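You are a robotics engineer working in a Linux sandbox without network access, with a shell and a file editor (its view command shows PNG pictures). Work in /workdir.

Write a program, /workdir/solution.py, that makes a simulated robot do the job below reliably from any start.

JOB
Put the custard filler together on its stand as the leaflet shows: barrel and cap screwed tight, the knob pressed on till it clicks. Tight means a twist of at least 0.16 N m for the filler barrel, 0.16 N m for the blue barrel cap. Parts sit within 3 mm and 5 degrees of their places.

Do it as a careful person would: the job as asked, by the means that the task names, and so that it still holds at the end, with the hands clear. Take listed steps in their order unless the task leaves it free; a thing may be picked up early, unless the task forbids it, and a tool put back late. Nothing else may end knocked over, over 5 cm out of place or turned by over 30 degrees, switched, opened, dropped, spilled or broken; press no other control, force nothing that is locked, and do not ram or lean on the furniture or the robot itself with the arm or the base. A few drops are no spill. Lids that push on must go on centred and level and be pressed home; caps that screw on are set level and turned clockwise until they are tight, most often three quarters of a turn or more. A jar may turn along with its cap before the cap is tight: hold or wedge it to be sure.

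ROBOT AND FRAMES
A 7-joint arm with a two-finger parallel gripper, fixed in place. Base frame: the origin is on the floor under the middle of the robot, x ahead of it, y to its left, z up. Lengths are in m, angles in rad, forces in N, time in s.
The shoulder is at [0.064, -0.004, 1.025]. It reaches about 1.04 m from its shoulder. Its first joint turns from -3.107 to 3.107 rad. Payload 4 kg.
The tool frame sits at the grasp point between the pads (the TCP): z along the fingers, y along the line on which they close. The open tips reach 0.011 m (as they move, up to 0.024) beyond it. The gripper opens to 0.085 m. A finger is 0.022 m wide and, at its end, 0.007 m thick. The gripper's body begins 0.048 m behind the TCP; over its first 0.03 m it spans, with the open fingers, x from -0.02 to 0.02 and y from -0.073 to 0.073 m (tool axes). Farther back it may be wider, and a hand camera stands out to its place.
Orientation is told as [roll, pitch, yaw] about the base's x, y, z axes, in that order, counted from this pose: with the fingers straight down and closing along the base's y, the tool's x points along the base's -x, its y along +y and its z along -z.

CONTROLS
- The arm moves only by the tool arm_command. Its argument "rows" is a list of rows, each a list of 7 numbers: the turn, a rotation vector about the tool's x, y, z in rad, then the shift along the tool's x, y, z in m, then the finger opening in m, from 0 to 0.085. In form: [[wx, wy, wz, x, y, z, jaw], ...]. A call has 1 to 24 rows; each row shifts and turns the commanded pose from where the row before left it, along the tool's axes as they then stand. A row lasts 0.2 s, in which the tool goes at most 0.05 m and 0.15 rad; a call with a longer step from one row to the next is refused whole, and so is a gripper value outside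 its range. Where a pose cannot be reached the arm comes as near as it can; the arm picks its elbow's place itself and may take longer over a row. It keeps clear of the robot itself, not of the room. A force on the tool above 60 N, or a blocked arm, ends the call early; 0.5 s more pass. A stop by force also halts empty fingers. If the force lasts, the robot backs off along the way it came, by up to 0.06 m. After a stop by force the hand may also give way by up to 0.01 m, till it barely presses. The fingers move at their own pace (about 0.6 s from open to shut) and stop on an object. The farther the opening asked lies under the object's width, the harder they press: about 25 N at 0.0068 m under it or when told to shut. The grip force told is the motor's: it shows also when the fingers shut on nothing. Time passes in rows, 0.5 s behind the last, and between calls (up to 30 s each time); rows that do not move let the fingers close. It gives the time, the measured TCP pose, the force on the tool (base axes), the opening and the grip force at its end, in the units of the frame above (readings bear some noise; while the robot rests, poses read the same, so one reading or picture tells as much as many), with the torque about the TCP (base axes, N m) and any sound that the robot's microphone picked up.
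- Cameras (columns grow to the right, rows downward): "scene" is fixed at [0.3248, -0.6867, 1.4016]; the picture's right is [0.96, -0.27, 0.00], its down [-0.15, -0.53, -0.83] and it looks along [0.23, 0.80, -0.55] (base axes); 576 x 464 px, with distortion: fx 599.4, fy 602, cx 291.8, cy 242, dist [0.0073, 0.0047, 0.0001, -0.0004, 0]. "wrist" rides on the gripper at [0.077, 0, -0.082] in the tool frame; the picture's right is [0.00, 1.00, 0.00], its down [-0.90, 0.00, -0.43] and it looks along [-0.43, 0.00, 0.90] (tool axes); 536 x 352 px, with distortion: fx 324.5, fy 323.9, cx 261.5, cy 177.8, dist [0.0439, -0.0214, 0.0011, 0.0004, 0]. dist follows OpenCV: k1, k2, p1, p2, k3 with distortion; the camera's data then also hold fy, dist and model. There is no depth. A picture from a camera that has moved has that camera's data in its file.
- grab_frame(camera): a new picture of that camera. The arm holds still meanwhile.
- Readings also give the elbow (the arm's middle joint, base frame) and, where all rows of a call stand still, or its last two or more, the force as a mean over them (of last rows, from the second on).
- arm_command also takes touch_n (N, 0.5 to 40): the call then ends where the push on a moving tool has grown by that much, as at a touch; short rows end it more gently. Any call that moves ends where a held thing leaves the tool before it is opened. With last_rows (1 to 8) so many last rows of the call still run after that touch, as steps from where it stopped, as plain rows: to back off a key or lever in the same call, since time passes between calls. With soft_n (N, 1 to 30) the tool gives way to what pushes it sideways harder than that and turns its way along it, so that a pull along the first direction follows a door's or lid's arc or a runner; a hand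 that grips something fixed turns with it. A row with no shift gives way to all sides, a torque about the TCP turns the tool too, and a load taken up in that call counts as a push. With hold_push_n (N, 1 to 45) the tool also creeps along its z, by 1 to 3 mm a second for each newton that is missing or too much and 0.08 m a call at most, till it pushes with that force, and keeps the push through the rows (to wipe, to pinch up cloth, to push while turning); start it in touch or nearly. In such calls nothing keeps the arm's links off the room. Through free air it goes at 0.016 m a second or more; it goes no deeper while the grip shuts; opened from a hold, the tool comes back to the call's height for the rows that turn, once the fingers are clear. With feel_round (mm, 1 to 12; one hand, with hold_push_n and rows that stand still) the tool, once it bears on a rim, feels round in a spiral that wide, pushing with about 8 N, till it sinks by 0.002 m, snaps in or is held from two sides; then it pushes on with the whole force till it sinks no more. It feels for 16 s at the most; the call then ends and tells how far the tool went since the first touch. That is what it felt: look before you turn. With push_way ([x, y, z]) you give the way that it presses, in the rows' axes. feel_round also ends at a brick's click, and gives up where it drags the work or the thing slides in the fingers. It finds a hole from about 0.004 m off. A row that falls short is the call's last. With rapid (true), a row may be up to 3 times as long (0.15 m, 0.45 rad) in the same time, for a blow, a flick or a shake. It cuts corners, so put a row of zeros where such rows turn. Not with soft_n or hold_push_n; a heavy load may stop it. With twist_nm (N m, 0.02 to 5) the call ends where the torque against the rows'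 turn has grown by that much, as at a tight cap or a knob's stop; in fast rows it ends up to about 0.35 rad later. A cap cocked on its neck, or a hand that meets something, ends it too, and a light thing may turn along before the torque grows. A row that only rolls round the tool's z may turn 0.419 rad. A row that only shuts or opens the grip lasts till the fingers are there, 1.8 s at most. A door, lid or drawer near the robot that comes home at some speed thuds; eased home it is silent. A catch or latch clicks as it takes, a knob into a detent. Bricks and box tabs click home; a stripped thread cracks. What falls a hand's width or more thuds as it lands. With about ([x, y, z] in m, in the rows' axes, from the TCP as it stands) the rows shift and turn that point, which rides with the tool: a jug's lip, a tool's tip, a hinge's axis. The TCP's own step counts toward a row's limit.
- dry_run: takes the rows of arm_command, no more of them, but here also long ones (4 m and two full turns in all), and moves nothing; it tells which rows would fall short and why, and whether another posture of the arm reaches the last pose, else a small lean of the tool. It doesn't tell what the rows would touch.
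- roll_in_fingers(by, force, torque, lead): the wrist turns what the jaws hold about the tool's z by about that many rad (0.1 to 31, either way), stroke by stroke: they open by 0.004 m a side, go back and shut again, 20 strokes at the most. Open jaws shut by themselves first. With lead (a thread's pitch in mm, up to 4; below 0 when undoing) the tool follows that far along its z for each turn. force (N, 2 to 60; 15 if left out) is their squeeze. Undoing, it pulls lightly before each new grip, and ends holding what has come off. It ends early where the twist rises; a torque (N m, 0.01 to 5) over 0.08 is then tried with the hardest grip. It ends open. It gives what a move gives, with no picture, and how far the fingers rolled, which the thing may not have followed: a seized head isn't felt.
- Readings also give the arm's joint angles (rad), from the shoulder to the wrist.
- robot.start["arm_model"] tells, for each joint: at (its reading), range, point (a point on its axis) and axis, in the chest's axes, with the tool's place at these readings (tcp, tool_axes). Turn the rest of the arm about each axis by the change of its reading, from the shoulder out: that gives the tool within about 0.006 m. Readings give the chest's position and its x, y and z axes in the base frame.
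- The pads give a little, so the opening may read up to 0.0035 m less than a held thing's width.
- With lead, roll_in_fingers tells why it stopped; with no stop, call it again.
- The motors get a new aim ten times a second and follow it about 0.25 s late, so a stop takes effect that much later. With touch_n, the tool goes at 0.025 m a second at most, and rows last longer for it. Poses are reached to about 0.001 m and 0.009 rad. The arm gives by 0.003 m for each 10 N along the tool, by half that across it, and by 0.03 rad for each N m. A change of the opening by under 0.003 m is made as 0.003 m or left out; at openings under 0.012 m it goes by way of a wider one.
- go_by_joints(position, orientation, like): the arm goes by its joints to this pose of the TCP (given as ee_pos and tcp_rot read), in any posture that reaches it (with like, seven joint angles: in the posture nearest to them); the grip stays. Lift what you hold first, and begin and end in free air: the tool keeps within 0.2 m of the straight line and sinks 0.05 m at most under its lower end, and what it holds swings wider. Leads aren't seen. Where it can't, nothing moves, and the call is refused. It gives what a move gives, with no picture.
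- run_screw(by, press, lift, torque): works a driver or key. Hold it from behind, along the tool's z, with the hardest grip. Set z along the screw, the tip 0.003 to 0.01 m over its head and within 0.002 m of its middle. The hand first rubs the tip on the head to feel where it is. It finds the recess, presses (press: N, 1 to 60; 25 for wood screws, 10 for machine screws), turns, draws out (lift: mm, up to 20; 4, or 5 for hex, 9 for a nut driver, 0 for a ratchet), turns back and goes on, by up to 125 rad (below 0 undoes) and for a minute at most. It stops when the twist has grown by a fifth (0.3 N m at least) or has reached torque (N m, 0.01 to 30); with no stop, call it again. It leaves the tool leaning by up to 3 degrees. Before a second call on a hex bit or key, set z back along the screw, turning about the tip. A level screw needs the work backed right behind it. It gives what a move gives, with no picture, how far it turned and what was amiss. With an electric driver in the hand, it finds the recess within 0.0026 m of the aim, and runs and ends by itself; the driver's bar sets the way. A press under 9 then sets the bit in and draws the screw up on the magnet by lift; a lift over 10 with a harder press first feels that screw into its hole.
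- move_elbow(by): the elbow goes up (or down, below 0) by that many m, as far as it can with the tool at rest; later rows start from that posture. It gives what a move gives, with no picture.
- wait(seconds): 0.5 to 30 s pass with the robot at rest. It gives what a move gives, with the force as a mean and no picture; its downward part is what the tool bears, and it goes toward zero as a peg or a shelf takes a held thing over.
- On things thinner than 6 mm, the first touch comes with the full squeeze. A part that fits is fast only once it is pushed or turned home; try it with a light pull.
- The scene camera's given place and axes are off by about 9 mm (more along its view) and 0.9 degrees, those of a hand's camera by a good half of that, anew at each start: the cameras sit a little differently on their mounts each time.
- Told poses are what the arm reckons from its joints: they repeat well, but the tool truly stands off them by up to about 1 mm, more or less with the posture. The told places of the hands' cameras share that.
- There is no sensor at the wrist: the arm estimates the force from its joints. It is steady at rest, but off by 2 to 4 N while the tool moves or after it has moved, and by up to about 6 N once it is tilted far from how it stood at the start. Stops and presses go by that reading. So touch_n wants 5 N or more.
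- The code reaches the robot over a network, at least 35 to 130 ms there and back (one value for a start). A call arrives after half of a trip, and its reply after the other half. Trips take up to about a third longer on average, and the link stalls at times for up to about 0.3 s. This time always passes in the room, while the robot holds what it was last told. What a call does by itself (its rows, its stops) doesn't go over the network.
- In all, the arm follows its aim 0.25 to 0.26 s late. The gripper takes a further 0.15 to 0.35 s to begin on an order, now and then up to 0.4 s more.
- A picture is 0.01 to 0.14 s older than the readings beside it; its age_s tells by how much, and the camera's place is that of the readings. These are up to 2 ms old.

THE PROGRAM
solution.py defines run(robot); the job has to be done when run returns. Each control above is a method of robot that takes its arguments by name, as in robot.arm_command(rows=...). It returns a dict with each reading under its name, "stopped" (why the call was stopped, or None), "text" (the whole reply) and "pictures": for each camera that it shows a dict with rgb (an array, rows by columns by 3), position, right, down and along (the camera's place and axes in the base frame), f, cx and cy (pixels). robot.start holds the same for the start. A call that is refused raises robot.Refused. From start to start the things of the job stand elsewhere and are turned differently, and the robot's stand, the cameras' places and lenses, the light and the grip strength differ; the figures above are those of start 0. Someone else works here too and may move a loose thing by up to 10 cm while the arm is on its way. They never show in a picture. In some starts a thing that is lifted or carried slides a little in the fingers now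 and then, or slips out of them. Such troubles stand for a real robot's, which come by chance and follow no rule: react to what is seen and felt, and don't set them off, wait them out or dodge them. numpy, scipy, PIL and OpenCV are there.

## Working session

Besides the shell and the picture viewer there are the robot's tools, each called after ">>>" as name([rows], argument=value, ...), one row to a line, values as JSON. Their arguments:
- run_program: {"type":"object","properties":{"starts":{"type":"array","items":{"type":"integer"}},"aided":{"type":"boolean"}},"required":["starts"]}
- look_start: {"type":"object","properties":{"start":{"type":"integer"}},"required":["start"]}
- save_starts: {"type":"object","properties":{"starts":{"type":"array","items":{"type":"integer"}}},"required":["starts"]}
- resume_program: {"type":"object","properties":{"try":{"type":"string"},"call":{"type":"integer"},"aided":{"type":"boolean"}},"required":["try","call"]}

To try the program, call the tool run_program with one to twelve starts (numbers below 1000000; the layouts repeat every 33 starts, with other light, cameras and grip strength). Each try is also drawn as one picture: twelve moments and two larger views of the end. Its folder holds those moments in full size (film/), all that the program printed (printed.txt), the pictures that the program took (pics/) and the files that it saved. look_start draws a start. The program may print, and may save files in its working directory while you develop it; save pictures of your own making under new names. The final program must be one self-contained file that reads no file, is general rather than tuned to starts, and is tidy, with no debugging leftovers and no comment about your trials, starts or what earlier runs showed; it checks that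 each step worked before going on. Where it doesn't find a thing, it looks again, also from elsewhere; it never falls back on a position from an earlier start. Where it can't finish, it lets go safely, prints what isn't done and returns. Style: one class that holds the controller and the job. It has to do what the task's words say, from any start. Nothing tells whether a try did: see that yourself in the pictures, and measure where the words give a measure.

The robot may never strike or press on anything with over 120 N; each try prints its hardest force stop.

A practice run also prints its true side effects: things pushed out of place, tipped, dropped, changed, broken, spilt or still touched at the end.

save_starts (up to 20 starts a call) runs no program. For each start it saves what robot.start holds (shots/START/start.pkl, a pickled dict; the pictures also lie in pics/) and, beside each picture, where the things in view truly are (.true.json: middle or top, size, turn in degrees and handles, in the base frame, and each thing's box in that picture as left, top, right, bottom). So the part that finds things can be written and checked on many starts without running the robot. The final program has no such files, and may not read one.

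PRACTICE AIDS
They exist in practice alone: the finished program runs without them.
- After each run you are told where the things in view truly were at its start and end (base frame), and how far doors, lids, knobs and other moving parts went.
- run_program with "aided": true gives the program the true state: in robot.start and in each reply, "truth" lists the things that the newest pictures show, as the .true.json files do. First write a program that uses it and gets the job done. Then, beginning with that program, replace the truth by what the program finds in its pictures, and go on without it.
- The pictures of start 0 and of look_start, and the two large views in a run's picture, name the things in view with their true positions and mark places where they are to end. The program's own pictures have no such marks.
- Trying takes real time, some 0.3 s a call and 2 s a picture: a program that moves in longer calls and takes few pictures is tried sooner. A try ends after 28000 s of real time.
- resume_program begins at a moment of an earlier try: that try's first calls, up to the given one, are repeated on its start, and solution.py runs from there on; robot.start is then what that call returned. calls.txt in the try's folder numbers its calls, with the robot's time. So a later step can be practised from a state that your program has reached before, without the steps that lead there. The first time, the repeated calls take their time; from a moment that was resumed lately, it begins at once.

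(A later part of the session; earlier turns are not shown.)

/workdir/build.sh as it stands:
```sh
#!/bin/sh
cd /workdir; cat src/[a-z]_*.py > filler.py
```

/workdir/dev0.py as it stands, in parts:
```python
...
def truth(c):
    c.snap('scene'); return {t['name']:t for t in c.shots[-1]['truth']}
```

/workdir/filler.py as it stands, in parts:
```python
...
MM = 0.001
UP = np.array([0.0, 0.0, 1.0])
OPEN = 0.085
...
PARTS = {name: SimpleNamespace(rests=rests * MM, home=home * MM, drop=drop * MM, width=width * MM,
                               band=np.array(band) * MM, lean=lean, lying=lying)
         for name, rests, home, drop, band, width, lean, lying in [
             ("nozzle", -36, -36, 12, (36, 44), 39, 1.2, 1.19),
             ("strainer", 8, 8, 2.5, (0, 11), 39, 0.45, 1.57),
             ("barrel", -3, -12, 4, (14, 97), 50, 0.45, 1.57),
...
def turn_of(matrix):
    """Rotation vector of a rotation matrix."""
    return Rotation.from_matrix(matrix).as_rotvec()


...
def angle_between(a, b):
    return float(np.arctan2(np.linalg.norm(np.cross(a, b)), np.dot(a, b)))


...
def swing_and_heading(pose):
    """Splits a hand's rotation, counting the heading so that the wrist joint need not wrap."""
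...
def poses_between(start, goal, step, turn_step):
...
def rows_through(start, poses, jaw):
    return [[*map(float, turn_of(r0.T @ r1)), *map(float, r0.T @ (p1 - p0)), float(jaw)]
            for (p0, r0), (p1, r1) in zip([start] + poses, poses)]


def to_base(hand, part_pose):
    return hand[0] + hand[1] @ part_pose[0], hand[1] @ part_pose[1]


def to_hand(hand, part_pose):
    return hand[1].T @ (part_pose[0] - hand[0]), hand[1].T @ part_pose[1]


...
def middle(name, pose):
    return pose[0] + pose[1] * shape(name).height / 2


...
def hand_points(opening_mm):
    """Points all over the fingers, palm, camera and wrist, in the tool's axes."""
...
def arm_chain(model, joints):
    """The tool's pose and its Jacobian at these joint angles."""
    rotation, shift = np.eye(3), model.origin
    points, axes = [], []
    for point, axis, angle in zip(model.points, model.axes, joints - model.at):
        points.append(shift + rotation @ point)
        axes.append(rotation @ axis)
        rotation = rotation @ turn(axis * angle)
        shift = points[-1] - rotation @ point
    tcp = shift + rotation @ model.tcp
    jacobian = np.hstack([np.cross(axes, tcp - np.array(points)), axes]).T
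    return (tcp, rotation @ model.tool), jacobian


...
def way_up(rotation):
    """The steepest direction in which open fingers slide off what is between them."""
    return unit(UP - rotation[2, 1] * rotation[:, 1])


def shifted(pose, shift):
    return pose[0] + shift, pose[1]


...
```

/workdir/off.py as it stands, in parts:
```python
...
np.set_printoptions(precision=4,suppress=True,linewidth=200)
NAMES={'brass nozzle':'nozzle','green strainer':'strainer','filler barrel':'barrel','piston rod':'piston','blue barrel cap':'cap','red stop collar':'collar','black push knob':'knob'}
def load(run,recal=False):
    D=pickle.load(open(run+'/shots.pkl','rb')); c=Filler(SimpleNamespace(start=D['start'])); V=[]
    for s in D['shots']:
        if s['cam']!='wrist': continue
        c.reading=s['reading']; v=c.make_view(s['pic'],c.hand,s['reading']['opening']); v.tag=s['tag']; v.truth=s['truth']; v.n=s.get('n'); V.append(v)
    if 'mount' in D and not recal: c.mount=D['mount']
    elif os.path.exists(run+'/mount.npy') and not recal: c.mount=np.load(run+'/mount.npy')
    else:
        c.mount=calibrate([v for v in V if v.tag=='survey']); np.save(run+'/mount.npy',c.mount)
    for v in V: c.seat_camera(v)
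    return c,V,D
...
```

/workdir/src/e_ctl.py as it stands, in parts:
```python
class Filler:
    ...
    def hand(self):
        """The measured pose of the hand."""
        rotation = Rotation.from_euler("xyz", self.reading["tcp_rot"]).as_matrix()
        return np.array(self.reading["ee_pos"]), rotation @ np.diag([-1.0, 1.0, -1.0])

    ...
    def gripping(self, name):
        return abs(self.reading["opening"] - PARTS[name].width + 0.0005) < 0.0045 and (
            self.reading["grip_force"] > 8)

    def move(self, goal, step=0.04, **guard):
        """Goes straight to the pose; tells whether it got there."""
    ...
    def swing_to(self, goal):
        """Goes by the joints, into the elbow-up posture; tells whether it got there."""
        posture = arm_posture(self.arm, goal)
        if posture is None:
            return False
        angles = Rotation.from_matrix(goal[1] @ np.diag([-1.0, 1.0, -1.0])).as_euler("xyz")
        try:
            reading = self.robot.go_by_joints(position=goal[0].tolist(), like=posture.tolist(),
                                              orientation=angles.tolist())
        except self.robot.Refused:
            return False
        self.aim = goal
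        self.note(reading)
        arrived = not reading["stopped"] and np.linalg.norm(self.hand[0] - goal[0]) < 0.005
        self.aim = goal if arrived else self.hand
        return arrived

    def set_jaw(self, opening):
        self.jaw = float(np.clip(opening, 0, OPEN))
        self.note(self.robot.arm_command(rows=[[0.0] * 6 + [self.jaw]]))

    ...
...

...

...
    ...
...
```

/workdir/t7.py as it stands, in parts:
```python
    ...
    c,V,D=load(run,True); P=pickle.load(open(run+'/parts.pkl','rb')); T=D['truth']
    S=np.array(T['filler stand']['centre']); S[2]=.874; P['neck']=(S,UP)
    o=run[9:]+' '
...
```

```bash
        return min(points[:, 2].min() - TABLE_TOP,
                   box_distance(in_frame(self.board, points), BOARD_BOX).min())

    def thing_gaps(self, points, but=None):
        """How far each point is from what stands on the table, up to 0.05 m."""
        x, y, z = in_frame(self.board, points).T
        face = (LEAFLET_FOOT - x) * np.cos(LEAFLET_LEAN) + (z - TABLE_TOP) * np.sin(LEAFLET_LEAN)
        gaps = np.minimum(np.max([face, np.abs(y) - LEAFLET_HALF_WIDTH, z - LEAFLET_TOP], 0),
                          np.maximum(BACK_CLUTTER[0][0] - x, z - BACK_CLUTTER[1][2]))
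        gaps = np.minimum(gaps, 0.05)
        near = np.flatnonzero(np.sum((points - self.stand[0] - 0.82 * UP) ** 2, 1) < 0.15 ** 2)
        for box in STAND_BOXES:
            gaps[near] = np.minimum(gaps[near], box_distance(in_frame(self.stand, points[near]), box))
        for name, pose in self.solids(but).items():
            reach = np.hypot(shape(name).radius, shape(name).height / 2) + 0.05
            near = np.flatnonzero(np.sum((points - middle(name, pose)) ** 2, 1) < reach ** 2)
            gaps[near] = np.minimum(gaps[near], part_distance(points[near], name, pose))
        return gaps

    def free_air(self, pose):
        """How far the hand, with what it holds, is from everything at this pose."""
        points = hand_points(round((PARTS[self.held].width if self.held else self.jaw) / MM))
        if self.held:
            points = np.vstack([points, part_points(self.held, self.grip)])
        points = from_frame(pose, points)
        return min(self.floor_gap(points), self.thing_gaps(points).min())

    def reachable(self, pose):
        return arm_posture(self.arm, pose) is not None

    def routes(self, goal, margin):
        """Ways to the pose, the lowest first: up, across, perhaps by way of nearer in, and down."""
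        ends = []
        for pose in (self.aim, goal):
            lifted = [(lift, shifted(pose, UP * lift)) for lift in (0, 0.02, 0.05, 0.09, 0.14, 0.2, 0.27)]
            ends.append([(lift, end) for lift, end in lifted if self.free_air(end) > margin
                         and (lift == 0 or self.reachable(end))])
        options = []
        for (up, first), (down, last) in itertools.product(*ends):
            options.append((up + down, [first, last]))
            centre = (first[0] + last[0]) / 2
            for z in (max(first[0][2], last[0][2]), 1.12):
                inner = np.r_[unit(centre[:2]) * min(0.45, np.linalg.norm(centre[:2]) - 0.08), z]
                options.append((up + down + z - 0.7,
                                [first, (inner, hand_down(np.arctan2(inner[1], inner[0]))), last]))
        for _, corners in sorted(options, key=lambda option: option[0]):
            poses = [pose for a, b in zip(corners, corners[1:]) for pose in poses_between(a, b, 0.025, 0.15)]
            order = self.rng.permutation(len(poses))
            if (all(self.free_air(poses[k]) > margin for k in order)
                    and all(self.reachable(pose) for pose in poses[1:-1:3])):
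                yield corners + [goal]

    def travel(self, goal):
        """Goes to the pose clear of everything."""
        for margin in (0.022, 0.01):
            for corners in itertools.islice(self.routes(goal, margin), 4):
                legs = list(zip([self.aim] + corners, corners))
                legs = [(a, b) for a, b in legs if not all(map(np.allclose, a, b))]
                poses = [pose for a, b in legs for pose in poses_between(a, b, 0.15, 0.7)][:24]
                if not poses:
                    return
                text = self.robot.dry_run(rows=rows_through(self.aim, poses, self.jaw))["text"]
                if "fall short" not in text:
                    if not all(self.move(corner) for _, corner in legs):
                        raise RuntimeError("the arm was held up on its way")
                    return
        raise RuntimeError("no free way for the arm")

    def go_home(self):
        """Backs away from the work, and takes up the elbow-up posture."""
        self.move(shifted(self.aim, 0.05 * way_up(self.aim[1])), 0.02)
        try:
            self.travel(HOME)
        except RuntimeError:
            inward = -unit(self.aim[0] * [1, 1, 0])
            self.move(shifted(self.aim, 0.08 * inward + UP * max(0, 1.12 - self.aim[0][2])), 0.02)
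        self.swing_to(HOME)

E
cat > src/f_see.py <<'E'
    # ------------------------------------------------------------ seeing

    def look(self):
        """An undistorted picture of the hand camera, taken at rest."""
        self.rest()
        picture = self.robot.grab_frame(camera="wrist")["pictures"]["wrist"]
        return self.make_view(picture, self.hand, self.reading["opening"])

    def make_view(self, picture, hand, opening):
        focal = np.array([picture["f"], picture.get("fy", picture["f"])])
        centre = np.array([picture["cx"], picture["cy"]])
        matrix = np.vstack([np.c_[np.diag(focal), centre], [0, 0, 1]])
        maps = cv2.initUndistortRectifyMap(matrix, np.array(picture.get("dist", np.zeros(5))), None,
                                           matrix, picture["rgb"].shape[1::-1], cv2.CV_32FC1)
        rgb = cv2.remap(picture["rgb"], *maps, cv2.INTER_CUBIC, borderMode=cv2.BORDER_REPLICATE)
        axes = turn(turn_of(np.c_[picture["right"], picture["down"], picture["along"]]))
        smooth = cv2.GaussianBlur(16 * np.sqrt(rgb.astype(np.float32)), (0, 0), 0.7)
        view = SimpleNamespace(rgb=rgb, smooth=smooth, focal=focal, centre=centre, hand=hand,
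                               opening=opening, told_axes=axes,
                               told_position=np.array(picture["position"]))
        self.seat_camera(view)
        return view

    def seat_camera(self, view):
        view.axes = view.told_axes @ turn(self.mount[:3])
        view.position = view.told_position + view.told_axes @ self.mount[3:]
        view.fingers = finger_mask(view).astype(np.float32)

    def look_round(self, target, headings, distance, name=None):
        """Pictures of a place, with the camera about these angles round from its far side."""
        if self.jaw < OPEN:
            self.travel(shifted(self.aim, UP * 0.0))
            self.set_jaw(OPEN)
        outward = np.arctan2(target[1], target[0])
        if wrap(swing_and_heading(self.aim)[1] - outward) * headings[0] < 0:
            headings = headings[::-1]
        views = []
        for heading in headings:
            choices = itertools.product((0, 0.3, -0.3, 0.6, -0.6), (0, 0.2, 0.4, 0.6), (1, 1.2, 1.45))
            for aside, lean, farther in sorted(choices, key=lambda c: abs(c[0]) + c[1] + 2 * c[2]):
                rotation = (hand_down(outward, lean) @ hand_down(outward).T
                            @ hand_down(outward + heading + aside))
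                pose = pose_to_see(target, distance * farther, rotation)
                ray = np.linspace(target, from_frame(pose, CAMERA_PLACE), 40)[5:]
                if (self.thing_gaps(ray, name).min() > 0.008 and self.free_air(pose) > 0.025
                        and self.reachable(pose)):
                    try:
                        self.travel(pose)
                    except RuntimeError:
                        continue
                    views.append(self.look())
                    break
        if not views:
            raise RuntimeError("no place to look from")
        return views

    def search(self, name, views, near=None, radius=0.05):
        """Finds a part in any pose, anywhere or near a place; gives its pose and a score."""
        for view in views:
            if not hasattr(view, "paints"):
                view.paints = paint_maps(view, self.yellow)
            view.hidden = view.fingers
        ticks = np.arange(-0.34, 0.165, 0.004), np.arange(-0.62, 0.58, 0.004), [0.0]
        local = np.stack(np.meshgrid(*ticks), -1)[:, :, 0]
        grid = from_frame(self.board, local)
        others = self.solids(name)
        allowed = (local[..., 0] < LEAFLET_FOOT - 0.008) | (np.abs(local[..., 1]) > 0.23)
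        if near is not None:
            allowed &= np.linalg.norm((grid - near)[..., :2], axis=-1) < radius
        on_stand = box_distance(in_frame(self.stand, grid) + UP * BOARD_TOP, STAND_BOXES[0]) < 0
        for other, pose in others.items():
            if other != "holder":
                allowed &= on_stand | (part_distance(grid + UP * middle(other, pose)[2], other, pose) > 0)
        starts = [(place, (TABLE_TOP, BOARD_TOP)) for place in paint_peaks(
            name, views, grid, allowed & ~on_stand, (0.812, 0.825, 0.84, 0.855), 4 if near is None else 2)]

        def prior(feet, axes):
            low = lowest_height(name, feet, axes)
            centre = feet + axes * shape(name).height / 2
            merit = 0.02 * (axes[:, 2] > 0.8) - 4 * np.maximum(np.abs(low - 0.805) - 0.009, 0)
            for other, pose in others.items():
                if other != "holder":
                    merit -= 0.3 * (np.linalg.norm(centre - middle(other, pose), axis=1) < 0.02)
            return merit

        best = None, 0.0
        for place, floors in starts:
            pixels = [project(view, place + UP * 0.825)[0] for view in views]
            useful = [view for view, pixel in zip(views, pixels) if on_picture(view, pixel, 12)
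                      and not view.fingers[int(pixel[1]), int(pixel[0])]][:5]
            if useful:
                guesses = guess_poses(name, place, floors, self.rng)
                feet, axes, scores = evolve_poses(name, *guesses, useful, prior, self.rng)
                if scores[0] > best[1]:
                    best = fit_part(name, (feet[0], axes[0]), useful, others, (2, 1.5, 1.5))[0], scores[0]
        return best

    def levelled(self, name, pose, views):
        """The pose made exactly upright, where the part stands flat on the board or the table."""
        if pose[1][2] < np.cos(0.1):
            return pose
        upright = middle(name, pose) - UP * shape(name).height / 2, UP
        upright = fit_part(name, upright, views, self.solids(name), (2, 1.5), 3)[0]
        floor = BOARD_TOP if self.floor_gap(upright[0][None] + UP * 0.004) < 0.008 else TABLE_TOP
        if abs(upright[0][2] - floor) > 0.0025:
            return pose
        return np.r_[upright[0][:2], floor], UP

    def survey(self, twist=0.0):
        """Pictures of the whole board and the table round it, from many sides."""
        views = []
        for aside, heading, lean in ((0, 2.4, 0.2), (0.22, 1.3, 0.35), (0.27, 0, 0.3), (0, 0, 0.55),
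                                     (-0.3, 0, 0.3), (-0.25, -1.3, 0.35), (0, -2.4, 0.2)):
            target = from_frame(self.board, [-0.02, aside, 0.81])
            for nearer in (0, 0.04, 0.08, 0.12):
                pose = pose_to_see(target - nearer * unit(target * [1, 1, 0]), 0.38,
                                   hand_down(heading + twist, lean))
                if self.reachable(pose) and self.free_air(pose) > 0.025:
                    try:
                        self.travel(pose)
                    except RuntimeError:
                        continue
                    views.append(self.look())
                    break
        return views

    def find_board(self):
        """Finds the board from high up, looking farther round while it is not seen well."""
        views = []
        for x, y in ((0.62, 0), (0.58, 0.25), (0.58, -0.25), (0.45, 0), (0.4, 0.45), (0.4, -0.45)):
            self.move(pose_to_see(np.array([x, y, 0.81]), 0.5, hand_down(np.arctan2(y, x), 0.44)))
            views.append(self.look())
            self.board, fit = find_rectangle(views, (np.array([0.6, 0, 0]), np.eye(3)), 0.6,
                                             BOARD_BOX[1][:2], True)
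            if fit > 0.7:
                break
        if fit < 0.45:
            raise RuntimeError("the board is not to be seen")
        self.stand = self.board
        return views

    def find_stand(self, views):
        """Finds the stand by its foot plate, and then exactly by its neck."""
        self.stand, fit = find_rectangle(views, self.board, 0.24, STAND_BOXES[0][1][:2], False)
        self.settle_stand(views, (8, 6, 4, 3, 2))
        views = self.look_round(self.stand[0] + UP * self.stack_top, (2.1, 0.7, -0.7, -2.1), 0.18)
        if self.settle_stand(views, (5, 3, 2, 1.5), 1.0) < 0.3:
            raise RuntimeError("the stand is not to be seen")

    @property
    def stack_top(self):
        return max([NECK_TOP] + [self.place_of(name)[0][2] + shape(name).height for name in self.fitted])

    def settle_stand(self, views, reaches, trust=1.0):
        """Corrects the stand's place by the top of what is on it; tells how well that fits."""
        name = self.fitted[-1] if self.fitted else "neck"
        expected = self.place_of(name) if self.fitted else self.neck
        others = {other: self.place_of(other) for other in self.fitted[:-1]}
        pose, support = fit_part(name, expected, views, others, reaches, 2)
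        if support > 0.25:
            self.stand = shifted(self.stand, trust * (pose[0] - expected[0]) * [1, 1, 0])
        self.parts.update({other: self.place_of(other) for other in self.fitted})
        return support

    def find_all(self):
        """Calibrates the camera, and finds the board, the stand and the parts."""
        if not self.swing_to(HOME):
            self.move(HOME)
        views = self.find_board()
        for twist in (0.0, 0.35, -0.35):
            views += self.survey(twist)
            mount = calibrate(views)
            if mount is not None:
                break
        else:
            raise RuntimeError("the camera could not be calibrated")
        self.mount = mount
        for view in views:
            self.seat_camera(view)
        self.yellow = np.median(np.vstack([view.rgb[board_pixels(view.rgb)] for view in views]), 0)
        self.stand = self.board = find_rectangle(views, self.board, 0.4, BOARD_BOX[1][:2], True)[0]
        for name in ("cap", "strainer", "collar", "barrel", "nozzle", "knob", "piston"):
            pose, score = self.search(name, views)
            if pose is not None:
                self.parts[name] = pose
        self.find_stand(views)

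    def locate(self, name):
        """Finds a loose part exactly, from close by, and from elsewhere if it is not there."""
        for attempt in range(6):
            if name not in self.parts:
                pose, score = self.search(name, self.survey(0.3 * (-1) ** attempt))
                if pose is None:
                    continue
                self.parts[name] = pose
            place = middle(name, self.parts[name])
            views = self.look_round(place, (1.9, 0, -1.9), 0.17 + shape(name).height / 2, name)
            pose, score = self.search(name, views, place, 0.14)
            if score < FOUND:
                del self.parts[name]
                continue
            self.parts[name] = self.levelled(name, pose, views)
            if np.linalg.norm(middle(name, pose) - place) < 0.035:
                self.update_neighbours(name, views)
                return
        raise RuntimeError(f"the {name} is not to be found")

    def update_neighbours(self, name, views):
        """Finds anew the loose parts that lie near this one."""
        for other, pose in list(self.parts.items()):
            place = middle(other, pose)
            if other != name and other not in self.fitted and (
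                    np.linalg.norm(place - middle(name, self.parts[name])) < 0.09 + shape(other).height / 2):
                pose, score = self.search(other, views, place, 0.12)
                if score > FOUND:
                    self.parts[other] = pose

    def measure_grip(self, view):
        """Finds how the held part sits in the fingers; tells how far its foot has shifted."""
        name, expected = self.held, to_base(view.hand, self.grip)
        pose, support = fit_part(name, expected, [view], {}, (6, 4, 3, 2, 1.5))
        if angle_between(pose[1], expected[1]) < 0.05:
            pose = fit_part(name, (middle(name, pose) - expected[1] * shape(name).height / 2, expected[1]),
                            [view], {}, (2, 1.5), 3)[0]
        self.grip = to_hand(view.hand, pose)
        return np.linalg.norm(pose[0] - expected[0])

E
cat > src/g_plan.py <<'E'
    # ------------------------------------------------------------ choosing grips

    def crowding(self, name, hand, lift, openings):
        """A cost for the hand being at a part, infinite if it won't fit, and the opening to use."""
        width, up = PARTS[name].width, way_up(hand[1])
        shut = from_frame(hand, hand_points(round(width / MM)))
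        if self.floor_gap(shut) < 0.0012:
            return np.inf, None
        shut_gap = self.thing_gaps(shut, name).min()
        best = np.inf, None
        for rank, opening in enumerate(openings if shut_gap > 0.002 else ()):
            opening = min(width + opening, OPEN)
            points = from_frame(hand, hand_points(round(opening / MM)))
            gap = shut_gap + 0.004
            for height in (0, 0.012, 0.028, 0.05):
                gap = min(gap, self.thing_gaps(points + height * up, name).min())
                if gap < 0.002:
                    break
            if gap > 0.002 and self.floor_gap(points) > 0.0012:
                best = min(best, (0.25 * rank + 1.5 * ramp(gap, 0.01, 0.002), opening))
            if gap > 0.01:
                break
        if best[1] and not (self.reachable(hand) and self.reachable(shifted(hand, UP * lift))):
            return np.inf, None
        return best

    def placings(self, name, grip, goals):
        """The hand's poses that bring a part, held so, to one of the goals; the easiest first."""
        lean, found = angle_between(grip[1], -UP), []
        for goal in goals:
            if not goal.on_stand or lean < PARTS[name].lean:
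                positions, rotations = hands_on(grip, goal.pose)
                ahead = np.sum(unit(positions[:, :2]) * rotations[:, :2, 0], 1)
                costs = goal.cost + awkwardness(positions, rotations) + 0.15 * np.abs(ahead - 0.35)
                found += [(costs[k], goal, (positions[k], rotations[k]))
                          for k in np.flatnonzero(np.isfinite(costs))]
        return sorted(found, key=lambda placing: placing[0])

    def best_placing(self, name, placings, limit=np.inf):
        """The cheapest of these for which there is room: cost, goal, hand's pose and opening."""
        best = limit, None, None, None
        for cost, goal, hand in placings[:60]:
            if cost >= best[0]:
                break
            slack = PARTS[name].drop if goal.on_stand else 0.0
            lift = self.stack_top - goal.pose[0][2] + 0.03 if goal.on_stand else 0.05
            extra, opening = self.crowding(name, shifted(hand, UP * slack), max(lift, 0.05), (0.016, 0.008))
            if cost + extra < best[0]:
                best = cost + extra, goal, hand, opening
        return best

    def choose_grip(self, name, goals):
        """The hand's pose and opening for picking a part up so that it can be brought to one of
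        the goals; with no goals, for only gripping it. None if there is no way."""
        options, placings, placed = [], {}, {}
        for number, grip in enumerate(grips(name)):
            positions, rotations = hands_on(grip.pose, self.parts[name])
            costs = grip.cost + awkwardness(positions, rotations)
            corners = np.array(list(itertools.product((-0.011, 0.011), (-1, 1), [0])))
            corners = corners * [1, PARTS[name].width / 2 + 0.007, 0] + UP * tip_reach(PARTS[name].width)
            costs[positions[:, 2] + np.min(rotations[:, 2] @ corners.T, 1) < TABLE_TOP + 0.001] = np.inf
            if np.isfinite(costs).any():
                placings[number] = self.placings(name, grip.pose, goals) if goals else [(0,)]
                if placings[number]:
                    options += [(costs[k] + placings[number][0][0], costs[k], number, (positions[k], rotations[k]))
                                for k in np.flatnonzero(np.isfinite(costs))]
        best = np.inf, None
        for least, cost, number, hand in sorted(options, key=lambda option: option[0])[:4000]:
            if least >= best[0] - 0.05:
                break
            if cost + placed.get(number, 0) >= best[0]:
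                continue
            extra, opening = self.crowding(name, hand, 0.05, (0.022, 0.013, 0.007))
            if least + extra >= best[0]:
                continue
            if number not in placed:
                body = hand_points(round(PARTS[name].width / MM) + 7)
                if part_distance(body, name, grips(name)[number].pose).min() < 0.0025:
                    placed[number] = np.inf
                else:
                    placed[number] = self.best_placing(name, placings[number])[0] if goals else 0
            if cost + extra + placed[number] < best[0]:
                best = cost + extra + placed[number], (hand, opening)
        return best[1]

    def stand_goal(self, name):
        return [SimpleNamespace(pose=self.place_of(name, home=False), cost=0.0, on_stand=True)]

    def board_goals(self, name, near, lying):
        """Free places on the board at which a part may be stood up, or laid down."""
        ticks = np.arange(-0.085, 0.07, 0.015), np.arange(-0.24, 0.245, 0.015), [BOARD_TOP + 0.012]
        spots = from_frame(self.board, np.stack(np.meshgrid(*ticks), -1).reshape(-1, 3))
        spread = max(shape(name).radius, shape(name).height / 2 * lying)
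        angles = np.linspace(0, 2 * np.pi, 12, False)
        ring = np.c_[np.cos(angles), np.sin(angles), np.zeros(12)] * spread
        room = self.thing_gaps(np.vstack([spots + step for step in ring] + [spots]), name).reshape(13, -1).min(0)
        costs = (1.5 * np.linalg.norm((spots - near)[:, :2], axis=1) + ramp(room, 0.05, 0.01)
                 + 2 * np.maximum(np.linalg.norm(spots[:, :2], axis=1) - 0.62, 0)
                 + 0.4 * ramp(np.linalg.norm((spots - self.stand[0])[:, :2], axis=1), 0.18, 0.1))
        costs[room < 0.01] = np.inf
        goals = []
        for _ in range(4):
            if np.isfinite(costs.min()):
                spot, cost = spots[costs.argmin()], costs.min()
                costs[np.linalg.norm(spots - spot, axis=1) < 0.045] = np.inf
                polar = PARTS[name].lying if lying else 0.0
                for aside in (0, 0.8, -0.8, 1.5, -1.5) if lying else (0,):
                    heading = np.arctan2(-spot[1], -spot[0]) + aside
                    axis = turn(UP * heading) @ [np.sin(polar), 0, np.cos(polar)]
                    foot = spot - axis * shape(name).height / 2
                    foot[2] += BOARD_TOP - lowest_height(name, foot[None], axis[None])[0]
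                    goals.append(SimpleNamespace(pose=(foot, axis), cost=cost + 0.2 * abs(aside), on_stand=False))
        return goals

E
cat > src/h_job.py <<'E'
    # ------------------------------------------------------------ handling

    def reach_for(self, name, hand, opening):
        """Brings the open fingers round a part, after a last look that it is still there."""
        if self.jaw != opening:
            self.set_jaw(opening)
        self.travel(shifted(hand, 0.05 * way_up(hand[1])))
        expected = self.parts[name]
        pose, support = fit_part(name, expected, [self.look()], self.solids(name), (3, 2, 1.5), 2)
        shift = pose[0] - expected[0]
        if support < SEEN or np.linalg.norm(shift) > 0.003:
            raise RuntimeError(f"the {name} is no longer where it was")
        self.parts[name] = shifted(expected, shift / 2)
        if self.feel_to(shifted(hand, shift / 2)) > 0.003:
            raise RuntimeError(f"the fingers met something on their way to the {name}")

    def pick_up(self, name, hand, opening):
        self.reach_for(name, hand, opening)
        self.set_jaw(PARTS[name].width - 0.009)
        self.rest()
        if not self.gripping(name):
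            self.set_jaw(opening)
            raise RuntimeError(f"the fingers missed the {name}")
        foot, axis = to_hand(self.hand, self.parts.pop(name))
        touched = foot + axis * np.clip((UP * 0.015 - foot) @ axis, *PARTS[name].band)
        self.held, self.grip = name, (foot - [0, touched[1], 0], axis)
        self.move(shifted(self.aim, UP * 0.05), 0.012)

    def let_go(self, opening):
        """Opens the fingers and draws them off the part."""
        name, self.held = self.held, None
        if name:
            self.parts[name] = to_base(self.hand, self.grip)
        self.set_jaw(opening)
        self.move(shifted(self.aim, 0.05 * way_up(self.aim[1])), 0.012)

    def holding_at(self, pose, like):
        """The hand's pose, turned about like this one, that has the held part at a pose."""
        rotation = turn(swing(like[1] @ self.grip[1], pose[1])) @ like[1]
        return pose[0] - rotation @ self.grip[0], rotation

    def bring(self, goals):
        """Carries the held part to just beside and over one of the goals, and sees there how it
        sits in the fingers. Gives the goal, the hand's pose at it, the opening and the picture."""
        name = self.held
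        for _ in range(4):
            _, goal, hand, opening = self.best_placing(name, self.placings(name, self.grip, goals))
            if goal is None:
                raise RuntimeError(f"the {name} cannot be put there as it is held")
            if goal.on_stand:
                back = -unit(np.cross(hand[1][:, 1], -UP) * [1, 1, 0])
                over = UP * (self.stack_top + 0.015 - goal.pose[0][2]) + 0.045 * back
            else:
                over = UP * 0.03
            self.travel(shifted(hand, over))
            view = self.look()
            if self.measure_grip(view) < 0.004:
                return goal, self.holding_at(goal.pose, hand), opening, view
        raise RuntimeError(f"the {name} does not keep still in the fingers")

    def set_down(self, goals):
        """Stands or lays the held part on the board."""
        goal, hand, opening, _ = self.bring(goals)
        self.move(shifted(hand, UP * 0.012), 0.01)
        self.feel_to(shifted(hand, -UP * 0.003), 0.0015, 6)
        self.let_go(opening)

    def put_on(self):
        """Lowers the held part onto the stand till it rests, and lets go of it."""
        name = self.held
        for _ in range(3):
            _, hand, opening, view = self.bring(self.stand_goal(name))
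            before = self.stand[0]
            if (self.settle_stand([view], (5, 3, 2, 1.5), 0.5) < SEEN
                    or np.linalg.norm(self.stand[0] - before) > 0.0015):
                self.unsure_of_stand = True
                raise RuntimeError("the stand is not as it was")
            hand = self.holding_at(self.place_of(name, home=False), hand)
            over = shifted(hand, UP * (self.stack_top - self.place_of(name, home=False)[0][2] + 0.008))
            self.move(shifted(over, UP * 0.007), 0.015)
            self.move(over, 0.01)
            if self.lower_onto(name, hand):
                if name == "knob":
                    self.press_knob()
                self.let_go(opening)
                return
            self.move(shifted(over, UP * 0.007), 0.01)
        raise RuntimeError(f"the {name} does not go on")

    def lower_onto(self, name, hand):
        """Lowers the hand, feeling for the way in if the part catches; tells whether it got in."""
        for attempt in range(3):
            below = np.r_[self.aim[0][:2], hand[0][2] - 0.004], self.aim[1]
            self.feel_to(below, 0.002, 7)
            if self.hand[0][2] - hand[0][2] < PARTS[name].drop + 0.001:
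                return True
            if attempt < 2:
                self.note(self.robot.arm_command(
                    rows=[[0.0] * 6 + [self.jaw]] * 3, hold_push_n=8, feel_round=4,
                    push_way=(self.aim[1].T @ -UP).tolist()))
                self.aim = self.hand
        return False

    def press_knob(self):
        """Pushes the held knob down till it clicks."""
        for force in (28, 38):
            self.move(shifted(self.aim, -UP * 0.02), 0.0015, touch_n=force)
            self.clicked = self.clicked or any(word in self.reading["text"] for word in ("snap", "click"))
            if self.clicked:
                return

    def screw_down(self, name):
        """Turns a part that rests on its thread till it is tight; gives the twist that it took."""
        choice = self.choose_grip(name, None)
        if choice is None:
            raise RuntimeError(f"no room to grip the {name}")
        hand, _ = choice
        width = PARTS[name].width
        self.reach_for(name, hand, width + 0.02)
        heading = swing_and_heading(hand)[1]
        tips = {"barrel": 0.074, "cap": 0.003}[name]
        upright = self.stand[0] + UP * (self.parts[name][0][2] + tips + tip_reach(width)), hand_down(heading)
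        self.move(upright, 0.01)
        rolled = 0.0
        while rolled < 24:
            self.note(self.robot.roll_in_fingers(by=12, force=20, torque=0.3, lead=THREAD_PITCH_MM))
            self.aim, self.jaw = self.hand, width + 0.014
            rolled += 12
            if "twist" in self.reading["text"]:
                break
        self.set_jaw(width + 0.016)
        upright = np.r_[upright[0][:2], self.aim[0][2]], upright[1]
        self.move(upright)
        twist = self.try_twist()
        self.set_jaw(width + 0.02)
        self.aim = self.hand
        self.move(shifted(hand, UP * min(0, self.place_of(name)[0][2] - self.parts[name][0][2] + 0.004)), 0.01)
        self.let_go(width + 0.02)
        return twist

    def try_twist(self):
        """Turns on with the hardest grip, pushing the stand down so that it stays, and gives the
        greatest twist that is felt at rest."""
        self.rest()
        idle, twist = self.reading["torque"][2], 0.0
        self.set_jaw(0)
        for _ in range(12):
            rows = [[0, 0, 0.025, 0, 0, 0, 0.0]] * 2 + [[0.0] * 7] * 2
            self.note(self.robot.arm_command(rows=rows, hold_push_n=10))
            twist = max(twist, self.reading["torque"][2] - idle)
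            if twist > 2.5 * TIGHT_NM:
                break
        return twist

    # ------------------------------------------------------------ the job

    def sits_at(self, name, expected, below=0.002, above=0.002):
        """Looks whether a part is at its pose on the stand."""
        self.parts[name] = expected
        top = expected[0] + UP * shape(name).height
        views = self.look_round(top - UP * min(shape(name).height / 2, 0.03) * (name != "nozzle"),
                                (1.5, -1.5), 0.2, name)
        pose, support = fit_part(name, expected, views, self.solids(name), (5, 3, 2, 1.5))
        off = middle(name, pose) - middle(name, expected)
        if (support > SEEN and np.linalg.norm(off[:2]) < 0.0025 and -below < off[2] < above
                and angle_between(pose[1], UP) < 0.07):
            self.parts[name] = shifted(expected, UP * off[2])
            return True
        return False

    def fetch(self, name):
        """Gets a part into the hand so that it can go on the stand, first turning it on the
        board, or clearing room round it, if need be."""
        for _ in range(5):
            self.locate(name)
            choice = self.choose_grip(name, self.stand_goal(name))
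            if choice:
                return self.pick_up(name, *choice)
            if not self.shift_on_board(name):
                place = middle(name, self.parts[name])
                loose = [other for other in self.parts if other != name and other not in self.fitted]
                loose.sort(key=lambda other: part_distance(place[None], other, self.parts[other])[0])
                for other in loose[:2]:
                    self.locate(other)
                    if self.shift_on_board(other, away=place):
                        break
                else:
                    break
        raise RuntimeError(f"no way to grip the {name}")

    def shift_on_board(self, name, away=None):
        """Stands a part on a free place, or else lays it down handier; tells whether it could."""
        near = middle(name, self.parts[name])
        for lying in (True,) if name == "nozzle" else (False, True):
            goals = self.board_goals(name, near, lying)
            if away is not None:
                goals = [goal for goal in goals if np.linalg.norm((goal.pose[0] - away)[:2]) > 0.11]
            choice = goals and self.choose_grip(name, goals)
            if choice:
                self.pick_up(name, *choice)
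                self.set_down(goals)
                return True
        return False

    def fit_on(self, name):
        """One step of the leaflet."""
        if name not in self.resting:
            self.fetch(name)
            self.put_on()
            self.resting = [name]
        if name in SCREWED:
            if not self.sits_at(name, self.place_of(name, home=False), 0.011, 0.004):
                self.resting = []
                raise RuntimeError(f"the {name} does not sit level on its thread")
            twist = self.screw_down(name)
            if twist < 1.75 * TIGHT_NM:
                raise RuntimeError(f"the {name} is not tight")
            print(f"The {name} is tight: it stood a twist of {twist:.2f} N m.")
        self.resting = []
        if not self.sits_at(name, self.place_of(name), 0.0025, 0.0025):
            raise RuntimeError(f"the {name} is not in its place")
        self.fitted.append(name)

    def recover(self):
        """After a setback: frees the hand and gets it clear of the work."""
        if self.held:
            near = self.aim[0]
            self.set_down(self.board_goals(self.held, near, False) + self.board_goals(self.held, near, True))
        self.go_home()

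    def run(self):
        self.resting, self.clicked = [], False
        self.find_all()
        setbacks = 0
        while len(self.fitted) < len(PARTS) and setbacks < 4:
            name = list(PARTS)[len(self.fitted)]
            try:
                self.fit_on(name)
            except RuntimeError as trouble:
                print(f"Setback: {trouble}.")
                setbacks += 1
                self.recover()
        self.go_home()
        print("Done:", self.fitted)
E
python3 - <<'E'
s=open('/workdir/src/b_geom.py').read()
s=s.replace('''def swing_and_heading(pose):''','''HOME = np.array([0.45, 0.0, 1.18]), hand_down(0)


def pose_to_see(target, distance, rotation):
    """The hand's pose, so turned, that has the target in the middle of the camera's picture."""
    return target - rotation @ (CAMERA_PLACE + distance * CAMERA_SIGHT), rotation


def swing_and_heading(pose):''')
open('/workdir/src/b_geom.py','w').write(s)
s=open('/workdir/src/a_head.py').read()
s=s.replace('''NECK_TOP = 0.886
''','''NECK_TOP = 0.886
CAMERA_PLACE = np.array([0.077, 0.0, -0.082])
CAMERA_SIGHT = np.array([-0.43, 0.0, 0.903])
FOUND = 0.5     # the least score of a part that is searched for
SEEN = 0.3      # the least share of a part's edges that shows where the part is
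''')
open('/workdir/src/a_head.py','w').write(s)
E
./build.sh; python3 -c "import filler"
```

```text
(no output)
```

```bash
cd /workdir; df -h . | tail -1; du -sh runs runs/009_start11; ls runs/009_start11 runs/009_start11/pics | head -20; python3 - <<'E'
s=open('src/e_ctl.py').read()
s=s.replace('''    def free_air(self, pose):
        """How far the hand, with what it holds, is from everything at this pose."""
        points = hand_points(round((PARTS[self.held].width if self.held else self.jaw) / MM))
''','''    def free_air(self, pose, opening=OPEN):
        """How far the hand, with what it holds, is from everything at this pose."""
        points = hand_points(round((PARTS[self.held].width if self.held else opening) / MM))
''')
s=s.replace("def routes(self, goal, margin):","def routes(self, goal, opening, margin):").replace("self.free_air(end) > margin","self.free_air(end, opening) > margin").replace("self.free_air(poses[k]) > margin","self.free_air(poses[k], opening) > margin")
a=s.index('    def travel('); b=s.index('    def go_home')
s=s[:a]+'''    def travel(self, goal, opening=OPEN):
        """Goes to the pose clear of everything; empty fingers take the opening on the way."""
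        for margin in (0.022, 0.01):
            for corners in itertools.islice(self.routes(goal, opening, margin), 4):
                poses = [pose for a, b in zip([self.aim] + corners, corners)
                         for pose in poses_between(a, b, 0.15, 0.7)][:24]
                if "fall short" in self.robot.dry_run(rows=rows_through(self.aim, poses, self.jaw))["text"]:
                    continue
                for last, corner in zip([self.aim] + corners, corners):
                    if not all(map(np.allclose, last, corner)) and not self.move(corner):
                        raise RuntimeError("the arm was held up on its way")
                    if not self.held and self.jaw != opening:
                        self.set_jaw(opening)
                return True
        return False

'''+s[b:]
s=s.replace('''        try:
            self.travel(HOME)
        except RuntimeError:
''','''        if not self.travel(HOME):
''')
open('src/e_ctl.py','w').write(s)
s=open('src/f_see.py').read()
s=s.replace('''        if self.jaw < OPEN:
            self.travel(shifted(self.aim, UP * 0.0))
            self.set_jaw(OPEN)
''','')
s=s.replace('''                        and self.reachable(pose)):
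                    try:
                        self.travel(pose)
                    except RuntimeError:
                        continue
''','''                        and self.reachable(pose) and self.travel(pose)):
''').replace('''self.free_air(pose) > 0.025:
                    try:
                        self.travel(pose)
                    except RuntimeError:
                        continue
''','''self.free_air(pose) > 0.025 and self.travel(pose):
''')
open('src/f_see.py','w').write(s)
s=open('src/h_job.py').read()
s=s.replace('''        if self.jaw != opening:
            self.set_jaw(opening)
        self.travel(shifted(hand, 0.05 * way_up(hand[1])))
''','''        if not self.travel(shifted(hand, 0.05 * way_up(hand[1])), opening):
            raise RuntimeError(f"no free way to the {name}")
''').replace('''            self.travel(shifted(hand, over))
''','''            if not self.travel(shifted(hand, over)):
                raise RuntimeError(f"no free way with the {name}")
''')
open('src/h_job.py','w').write(s)
E
./build.sh
cat > dev.py <<'E'
import sys, pickle, time, traceback, numpy as np
import filler
from filler import *
np.set_printoptions(precision=3,suppress=True,linewidth=200)
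NAMES={'brass nozzle':'nozzle','green strainer':'strainer','filler barrel':'barrel','piston rod':'piston','blue barrel cap':'cap','red stop collar':'collar','black push knob':'knob'}
INV={v:k for k,v in NAMES.items()}
class Spy:
    """logs every call and keeps the pictures"""
    def __init__(s,robot):
        s._r=robot; s.start=robot.start; s.Refused=robot.Refused; s.shots=[]; s.last=robot.start; s.n=0; s.tag=''; s.truth={t['name']:t for t in robot.start.get('truth',[])}
        s.f=open('calls.log','w')
    def __getattr__(s,name):
        fn=getattr(s._r,name)
        def call(**kw):
            r=fn(**kw); s.n+=1
            for t in r.get('truth',[]): s.truth[t['name']]=t
            if name=='grab_frame':
                s.shots.append(dict(pic=r['pictures'][kw['camera']],reading={k:s.last[k] for k in('ee_pos','tcp_rot','opening','time_s')},truth=r.get('truth'),tag=s.tag,cam=kw['camera'],n=s.n))
                s.f.write(f'{s.n} shot {len(s.shots)-1} {s.tag}\n')
            elif name=='dry_run':
                if 'short' in r['text']: s.f.write(f'{s.n} dry {r["text"][:300]}\n'); print('   dry short',s.n,r['text'][:120].replace('\n',' '))
            else:
                s.last=r
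                std=('time_s','ee_pos','tcp_rot','force','mean force','torque','opening','grip_force','joint angles','elbow','joints allow','chest','stops so far')
                extra=[l for l in r['text'].split('\n') if not l.startswith(std)]
                k={a:(len(b) if a=='rows' else b) for a,b in kw.items() if a not in('like','orientation','position','push_way')}
                s.f.write(f"{s.n} {name[:4]} {k} t={r['time_s']} p={r['ee_pos']} r={r['tcp_rot']} F={r['force']} T={r['torque']} o={r['opening']} g={r['grip_force']} {' | '.join(extra)}\n")
                if any(w in r['text'] for w in('heard','limit','left the tool','out of reach','blocked')) or 'feel_round' in kw: print('   !',s.n,' | '.join(extra)[:200])
            s.f.flush(); return r
        return call
    def save(s,**kw):
        for q in s.shots:
            q['pic']=dict(q['pic']); q['pic']['png']=cv2.imencode('.png',q['pic'].pop('rgb'))[1]
        pickle.dump(dict(start=s.start,shots=s.shots,**kw),open('shots.pkl','wb'))
FITS=[]
_fit=filler.fit_part
def fit(name,pose,*a,**k):
    p,s=_fit(name,pose,*a,**k); FITS.append(f"{name[:3]} d{((middle(name,p)-middle(name,pose))*1000).round(1)} {np.degrees(angle_between(p[1],pose[1])):.1f}d s{s:.2f}"); return p,s
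filler.fit_part=fit
class Dev(Filler):
    events=[]
    def err(s,n,pose=None):
        t=s.robot.truth.get(INV[n]); pose=pose or s.parts.get(n)
        if pose is None: return f'{n[:3]} NONE'
        if t is None: return f'{n[:3]} at {middle(n,pose)} {np.degrees(angle_between(pose[1],UP)):.0f}'
        e=np.linalg.norm(middle(n,pose)-t['centre'])*1000; a=np.degrees(angle_between(pose[1],UP)); dt=a-t['tilt']
        if n=='collar': dt=min(a,180-a)-min(t['tilt'],180-t['tilt'])
        return f"{n[:3]} {e:.1f}mm,{dt:.0f}d"+(' !!' if e>3 or abs(dt)>6 else '')
    def say(s,*a): print(f"{s.robot.n} t{s.reading['time_s']:.0f}",*a)
    def look(s):
        v=super().look(); v.shot=len(s.robot.shots)-1; return v
    def find_all(s):
        s.robot.tag='survey'; super().find_all(); t=s.robot.truth.get('filler stand')
        s.say('found',[s.err(n) for n in PARTS],'stand',(s.stand[0]-(t['centre'] if t else 0))[:2]*1000,FITS[-1],'board',s.board[0][:2],np.degrees(turn_of(s.board[1])[2]).round(),np.degrees(turn_of(s.stand[1])[2]).round())
    def search(s,name,views,near=None,*a,**k):
        state=dict(name=name,shots=[v.shot for v in views],near=near,a=a,k=k,parts=dict(s.parts),fitted=list(s.fitted),stand=s.stand,board=s.board,truth=s.robot.truth.get(INV[name]))
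        t=time.time(); r=super().search(name,views,near,*a,**k); state['result']=r; s.events.append(state)
        if near is not None: s.say('  search',s.err(name,r[0]) if r[0] else 'none','%.2f'%r[1],FITS[-1][-5:],'%.1fs'%(time.time()-t),len(views))
        return r
    def locate(s,name):
        s.robot.tag='locate '+name; super().locate(name); s.say('located',s.err(name))
    def choose_grip(s,name,goals,*a):
        t=time.time(); r=super().choose_grip(name,goals,*a)
        if r: g=to_hand(r[0],s.parts[name]); s.say('grip',name,'goals',len(goals or []),f"lean {np.degrees(np.arctan2(g[1][0],-g[1][2])):.0f} tilt {np.degrees(angle_between(r[0][1][:,2],-UP)):.0f} head {np.degrees(swing_and_heading(r[0])[1]):.0f} foot {g[0]*1000} open {r[1]*1000:.0f} {time.time()-t:.1f}s")
        else: s.say('NO grip',name,len(goals or []),f'{time.time()-t:.1f}s')
        return r
    def reach_for(s,name,*a):
        s.robot.tag='reach '+name
        try: super().reach_for(name,*a)
        finally: s.say('  reach',FITS[-1])
    def measure_grip(s,view):
        k=len(FITS); before=s.grip; r=super().measure_grip(view); s.robot.shots[view.shot].update(tag='held '+s.held,grip=before); s.say('  held',FITS[k:k+1],'%.1f'%(r*1000),s.err(s.held,to_base(view.hand,s.grip))); return r
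    def settle_stand(s,*a):
        r=super().settle_stand(*a); t=s.robot.truth.get('filler stand'); s.say('  stand',FITS[-1],((s.stand[0]-(t['centre'] if t else 0))[:2]*1000).round(1)); return r
    def lower_onto(s,name,hand):
        n=s.robot.n; r=super().lower_onto(name,hand); s.say('  lower',name,r,((s.hand[0]-hand[0])*1000).round(1),s.robot.n-n,'calls'); return r
    def sits_at(s,name,*a):
        s.robot.tag='check '+name; k=len(FITS); r=super().sits_at(name,*a); t=s.robot.truth.get(INV[name]); s.say('check',name,r,FITS[k:k+1],t and (t['centre'],t['tilt'])); return r
def main(robot):
    sys.stdout=open('log.txt','w',buffering=1)
    r=Spy(robot); c=Dev(r); t=time.time()
    try: c.run()
    except Exception: traceback.print_exc(file=sys.stdout)
    print('real %.0f s'%(time.time()-t))
    r.save(truth=r.truth,mount=c.mount,yellow=c.yellow,events=c.events)
E
cat > solution.py <<'E'
import sys; sys.path.insert(0,'/workdir')
import dev
def run(robot): dev.main(robot)
E
sed -i "s/        c.reading=s\['reading'\]; v=/        if 'png' in s['pic']: s['pic']['rgb']=cv2.imdecode(s['pic']['png'],1)\n        c.reading=s['reading']; v=/" off.py
```

```text
/dev/vda        252G  2.1G   80G   3% /
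609M	runs
runs/009_start11:
calls.log
calls.txt
film
film.png
log.txt
mount.npy
pics
printed.txt
shots.pkl
solution.py

runs/009_start11/pics:
000_scene.json
000_scene.png
000_wrist.json
000_wrist.png
006_wrist.json
006_wrist.png
010_wrist.json
```

>>> run_program(starts=[13], aided=true)

```text
start 13: the program ran to its end; ended at 866 s after 446 calls; force stops 0; side effects: none; picture: runs/014_start13/film.png
truly, at the start (base frame, m): brass nozzle middle [0.511, 0.196, 0.833], turned -75.0 degrees; green strainer middle [0.713, 0.224, 0.813], turned -105.0 degrees; piston rod middle [0.657, -0.145, 0.869], turned -54.0 degrees; red stop collar middle [0.715, -0.247, 0.824], turned 47.0 degrees; filler barrel middle [0.519, 0.11, 0.833], turned -68.0 degrees; blue barrel cap middle [0.603, 0.134, 0.817], turned -36.0 degrees; black push knob middle [0.52, -0.208, 0.823], turned -101.0 degrees; filler stand middle [0.63, -0.02, 0.847], turned -90.0 degrees
truly, at the end (base frame, m): brass nozzle middle [0.63, -0.019, 0.875], turned -67.0 degrees; green strainer middle [0.631, -0.02, 0.899], turned -178.0 degrees; piston rod middle [0.63, -0.02, 0.969], turned -14.0 degrees; red stop collar middle [0.63, -0.019, 0.995], turned -12.0 degrees; filler barrel middle [0.63, -0.019, 0.923], turned 85.0 degrees; blue barrel cap middle [0.63, -0.019, 0.969], turned -36.0 degrees; black push knob middle [0.63, -0.02, 1.034], turned -139.0 degrees; filler stand middle [0.63, -0.019, 0.847], turned -93.0 degrees; yellow prep board middle [0.63, -0.02, 0.823], turned -90.0 degrees
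```

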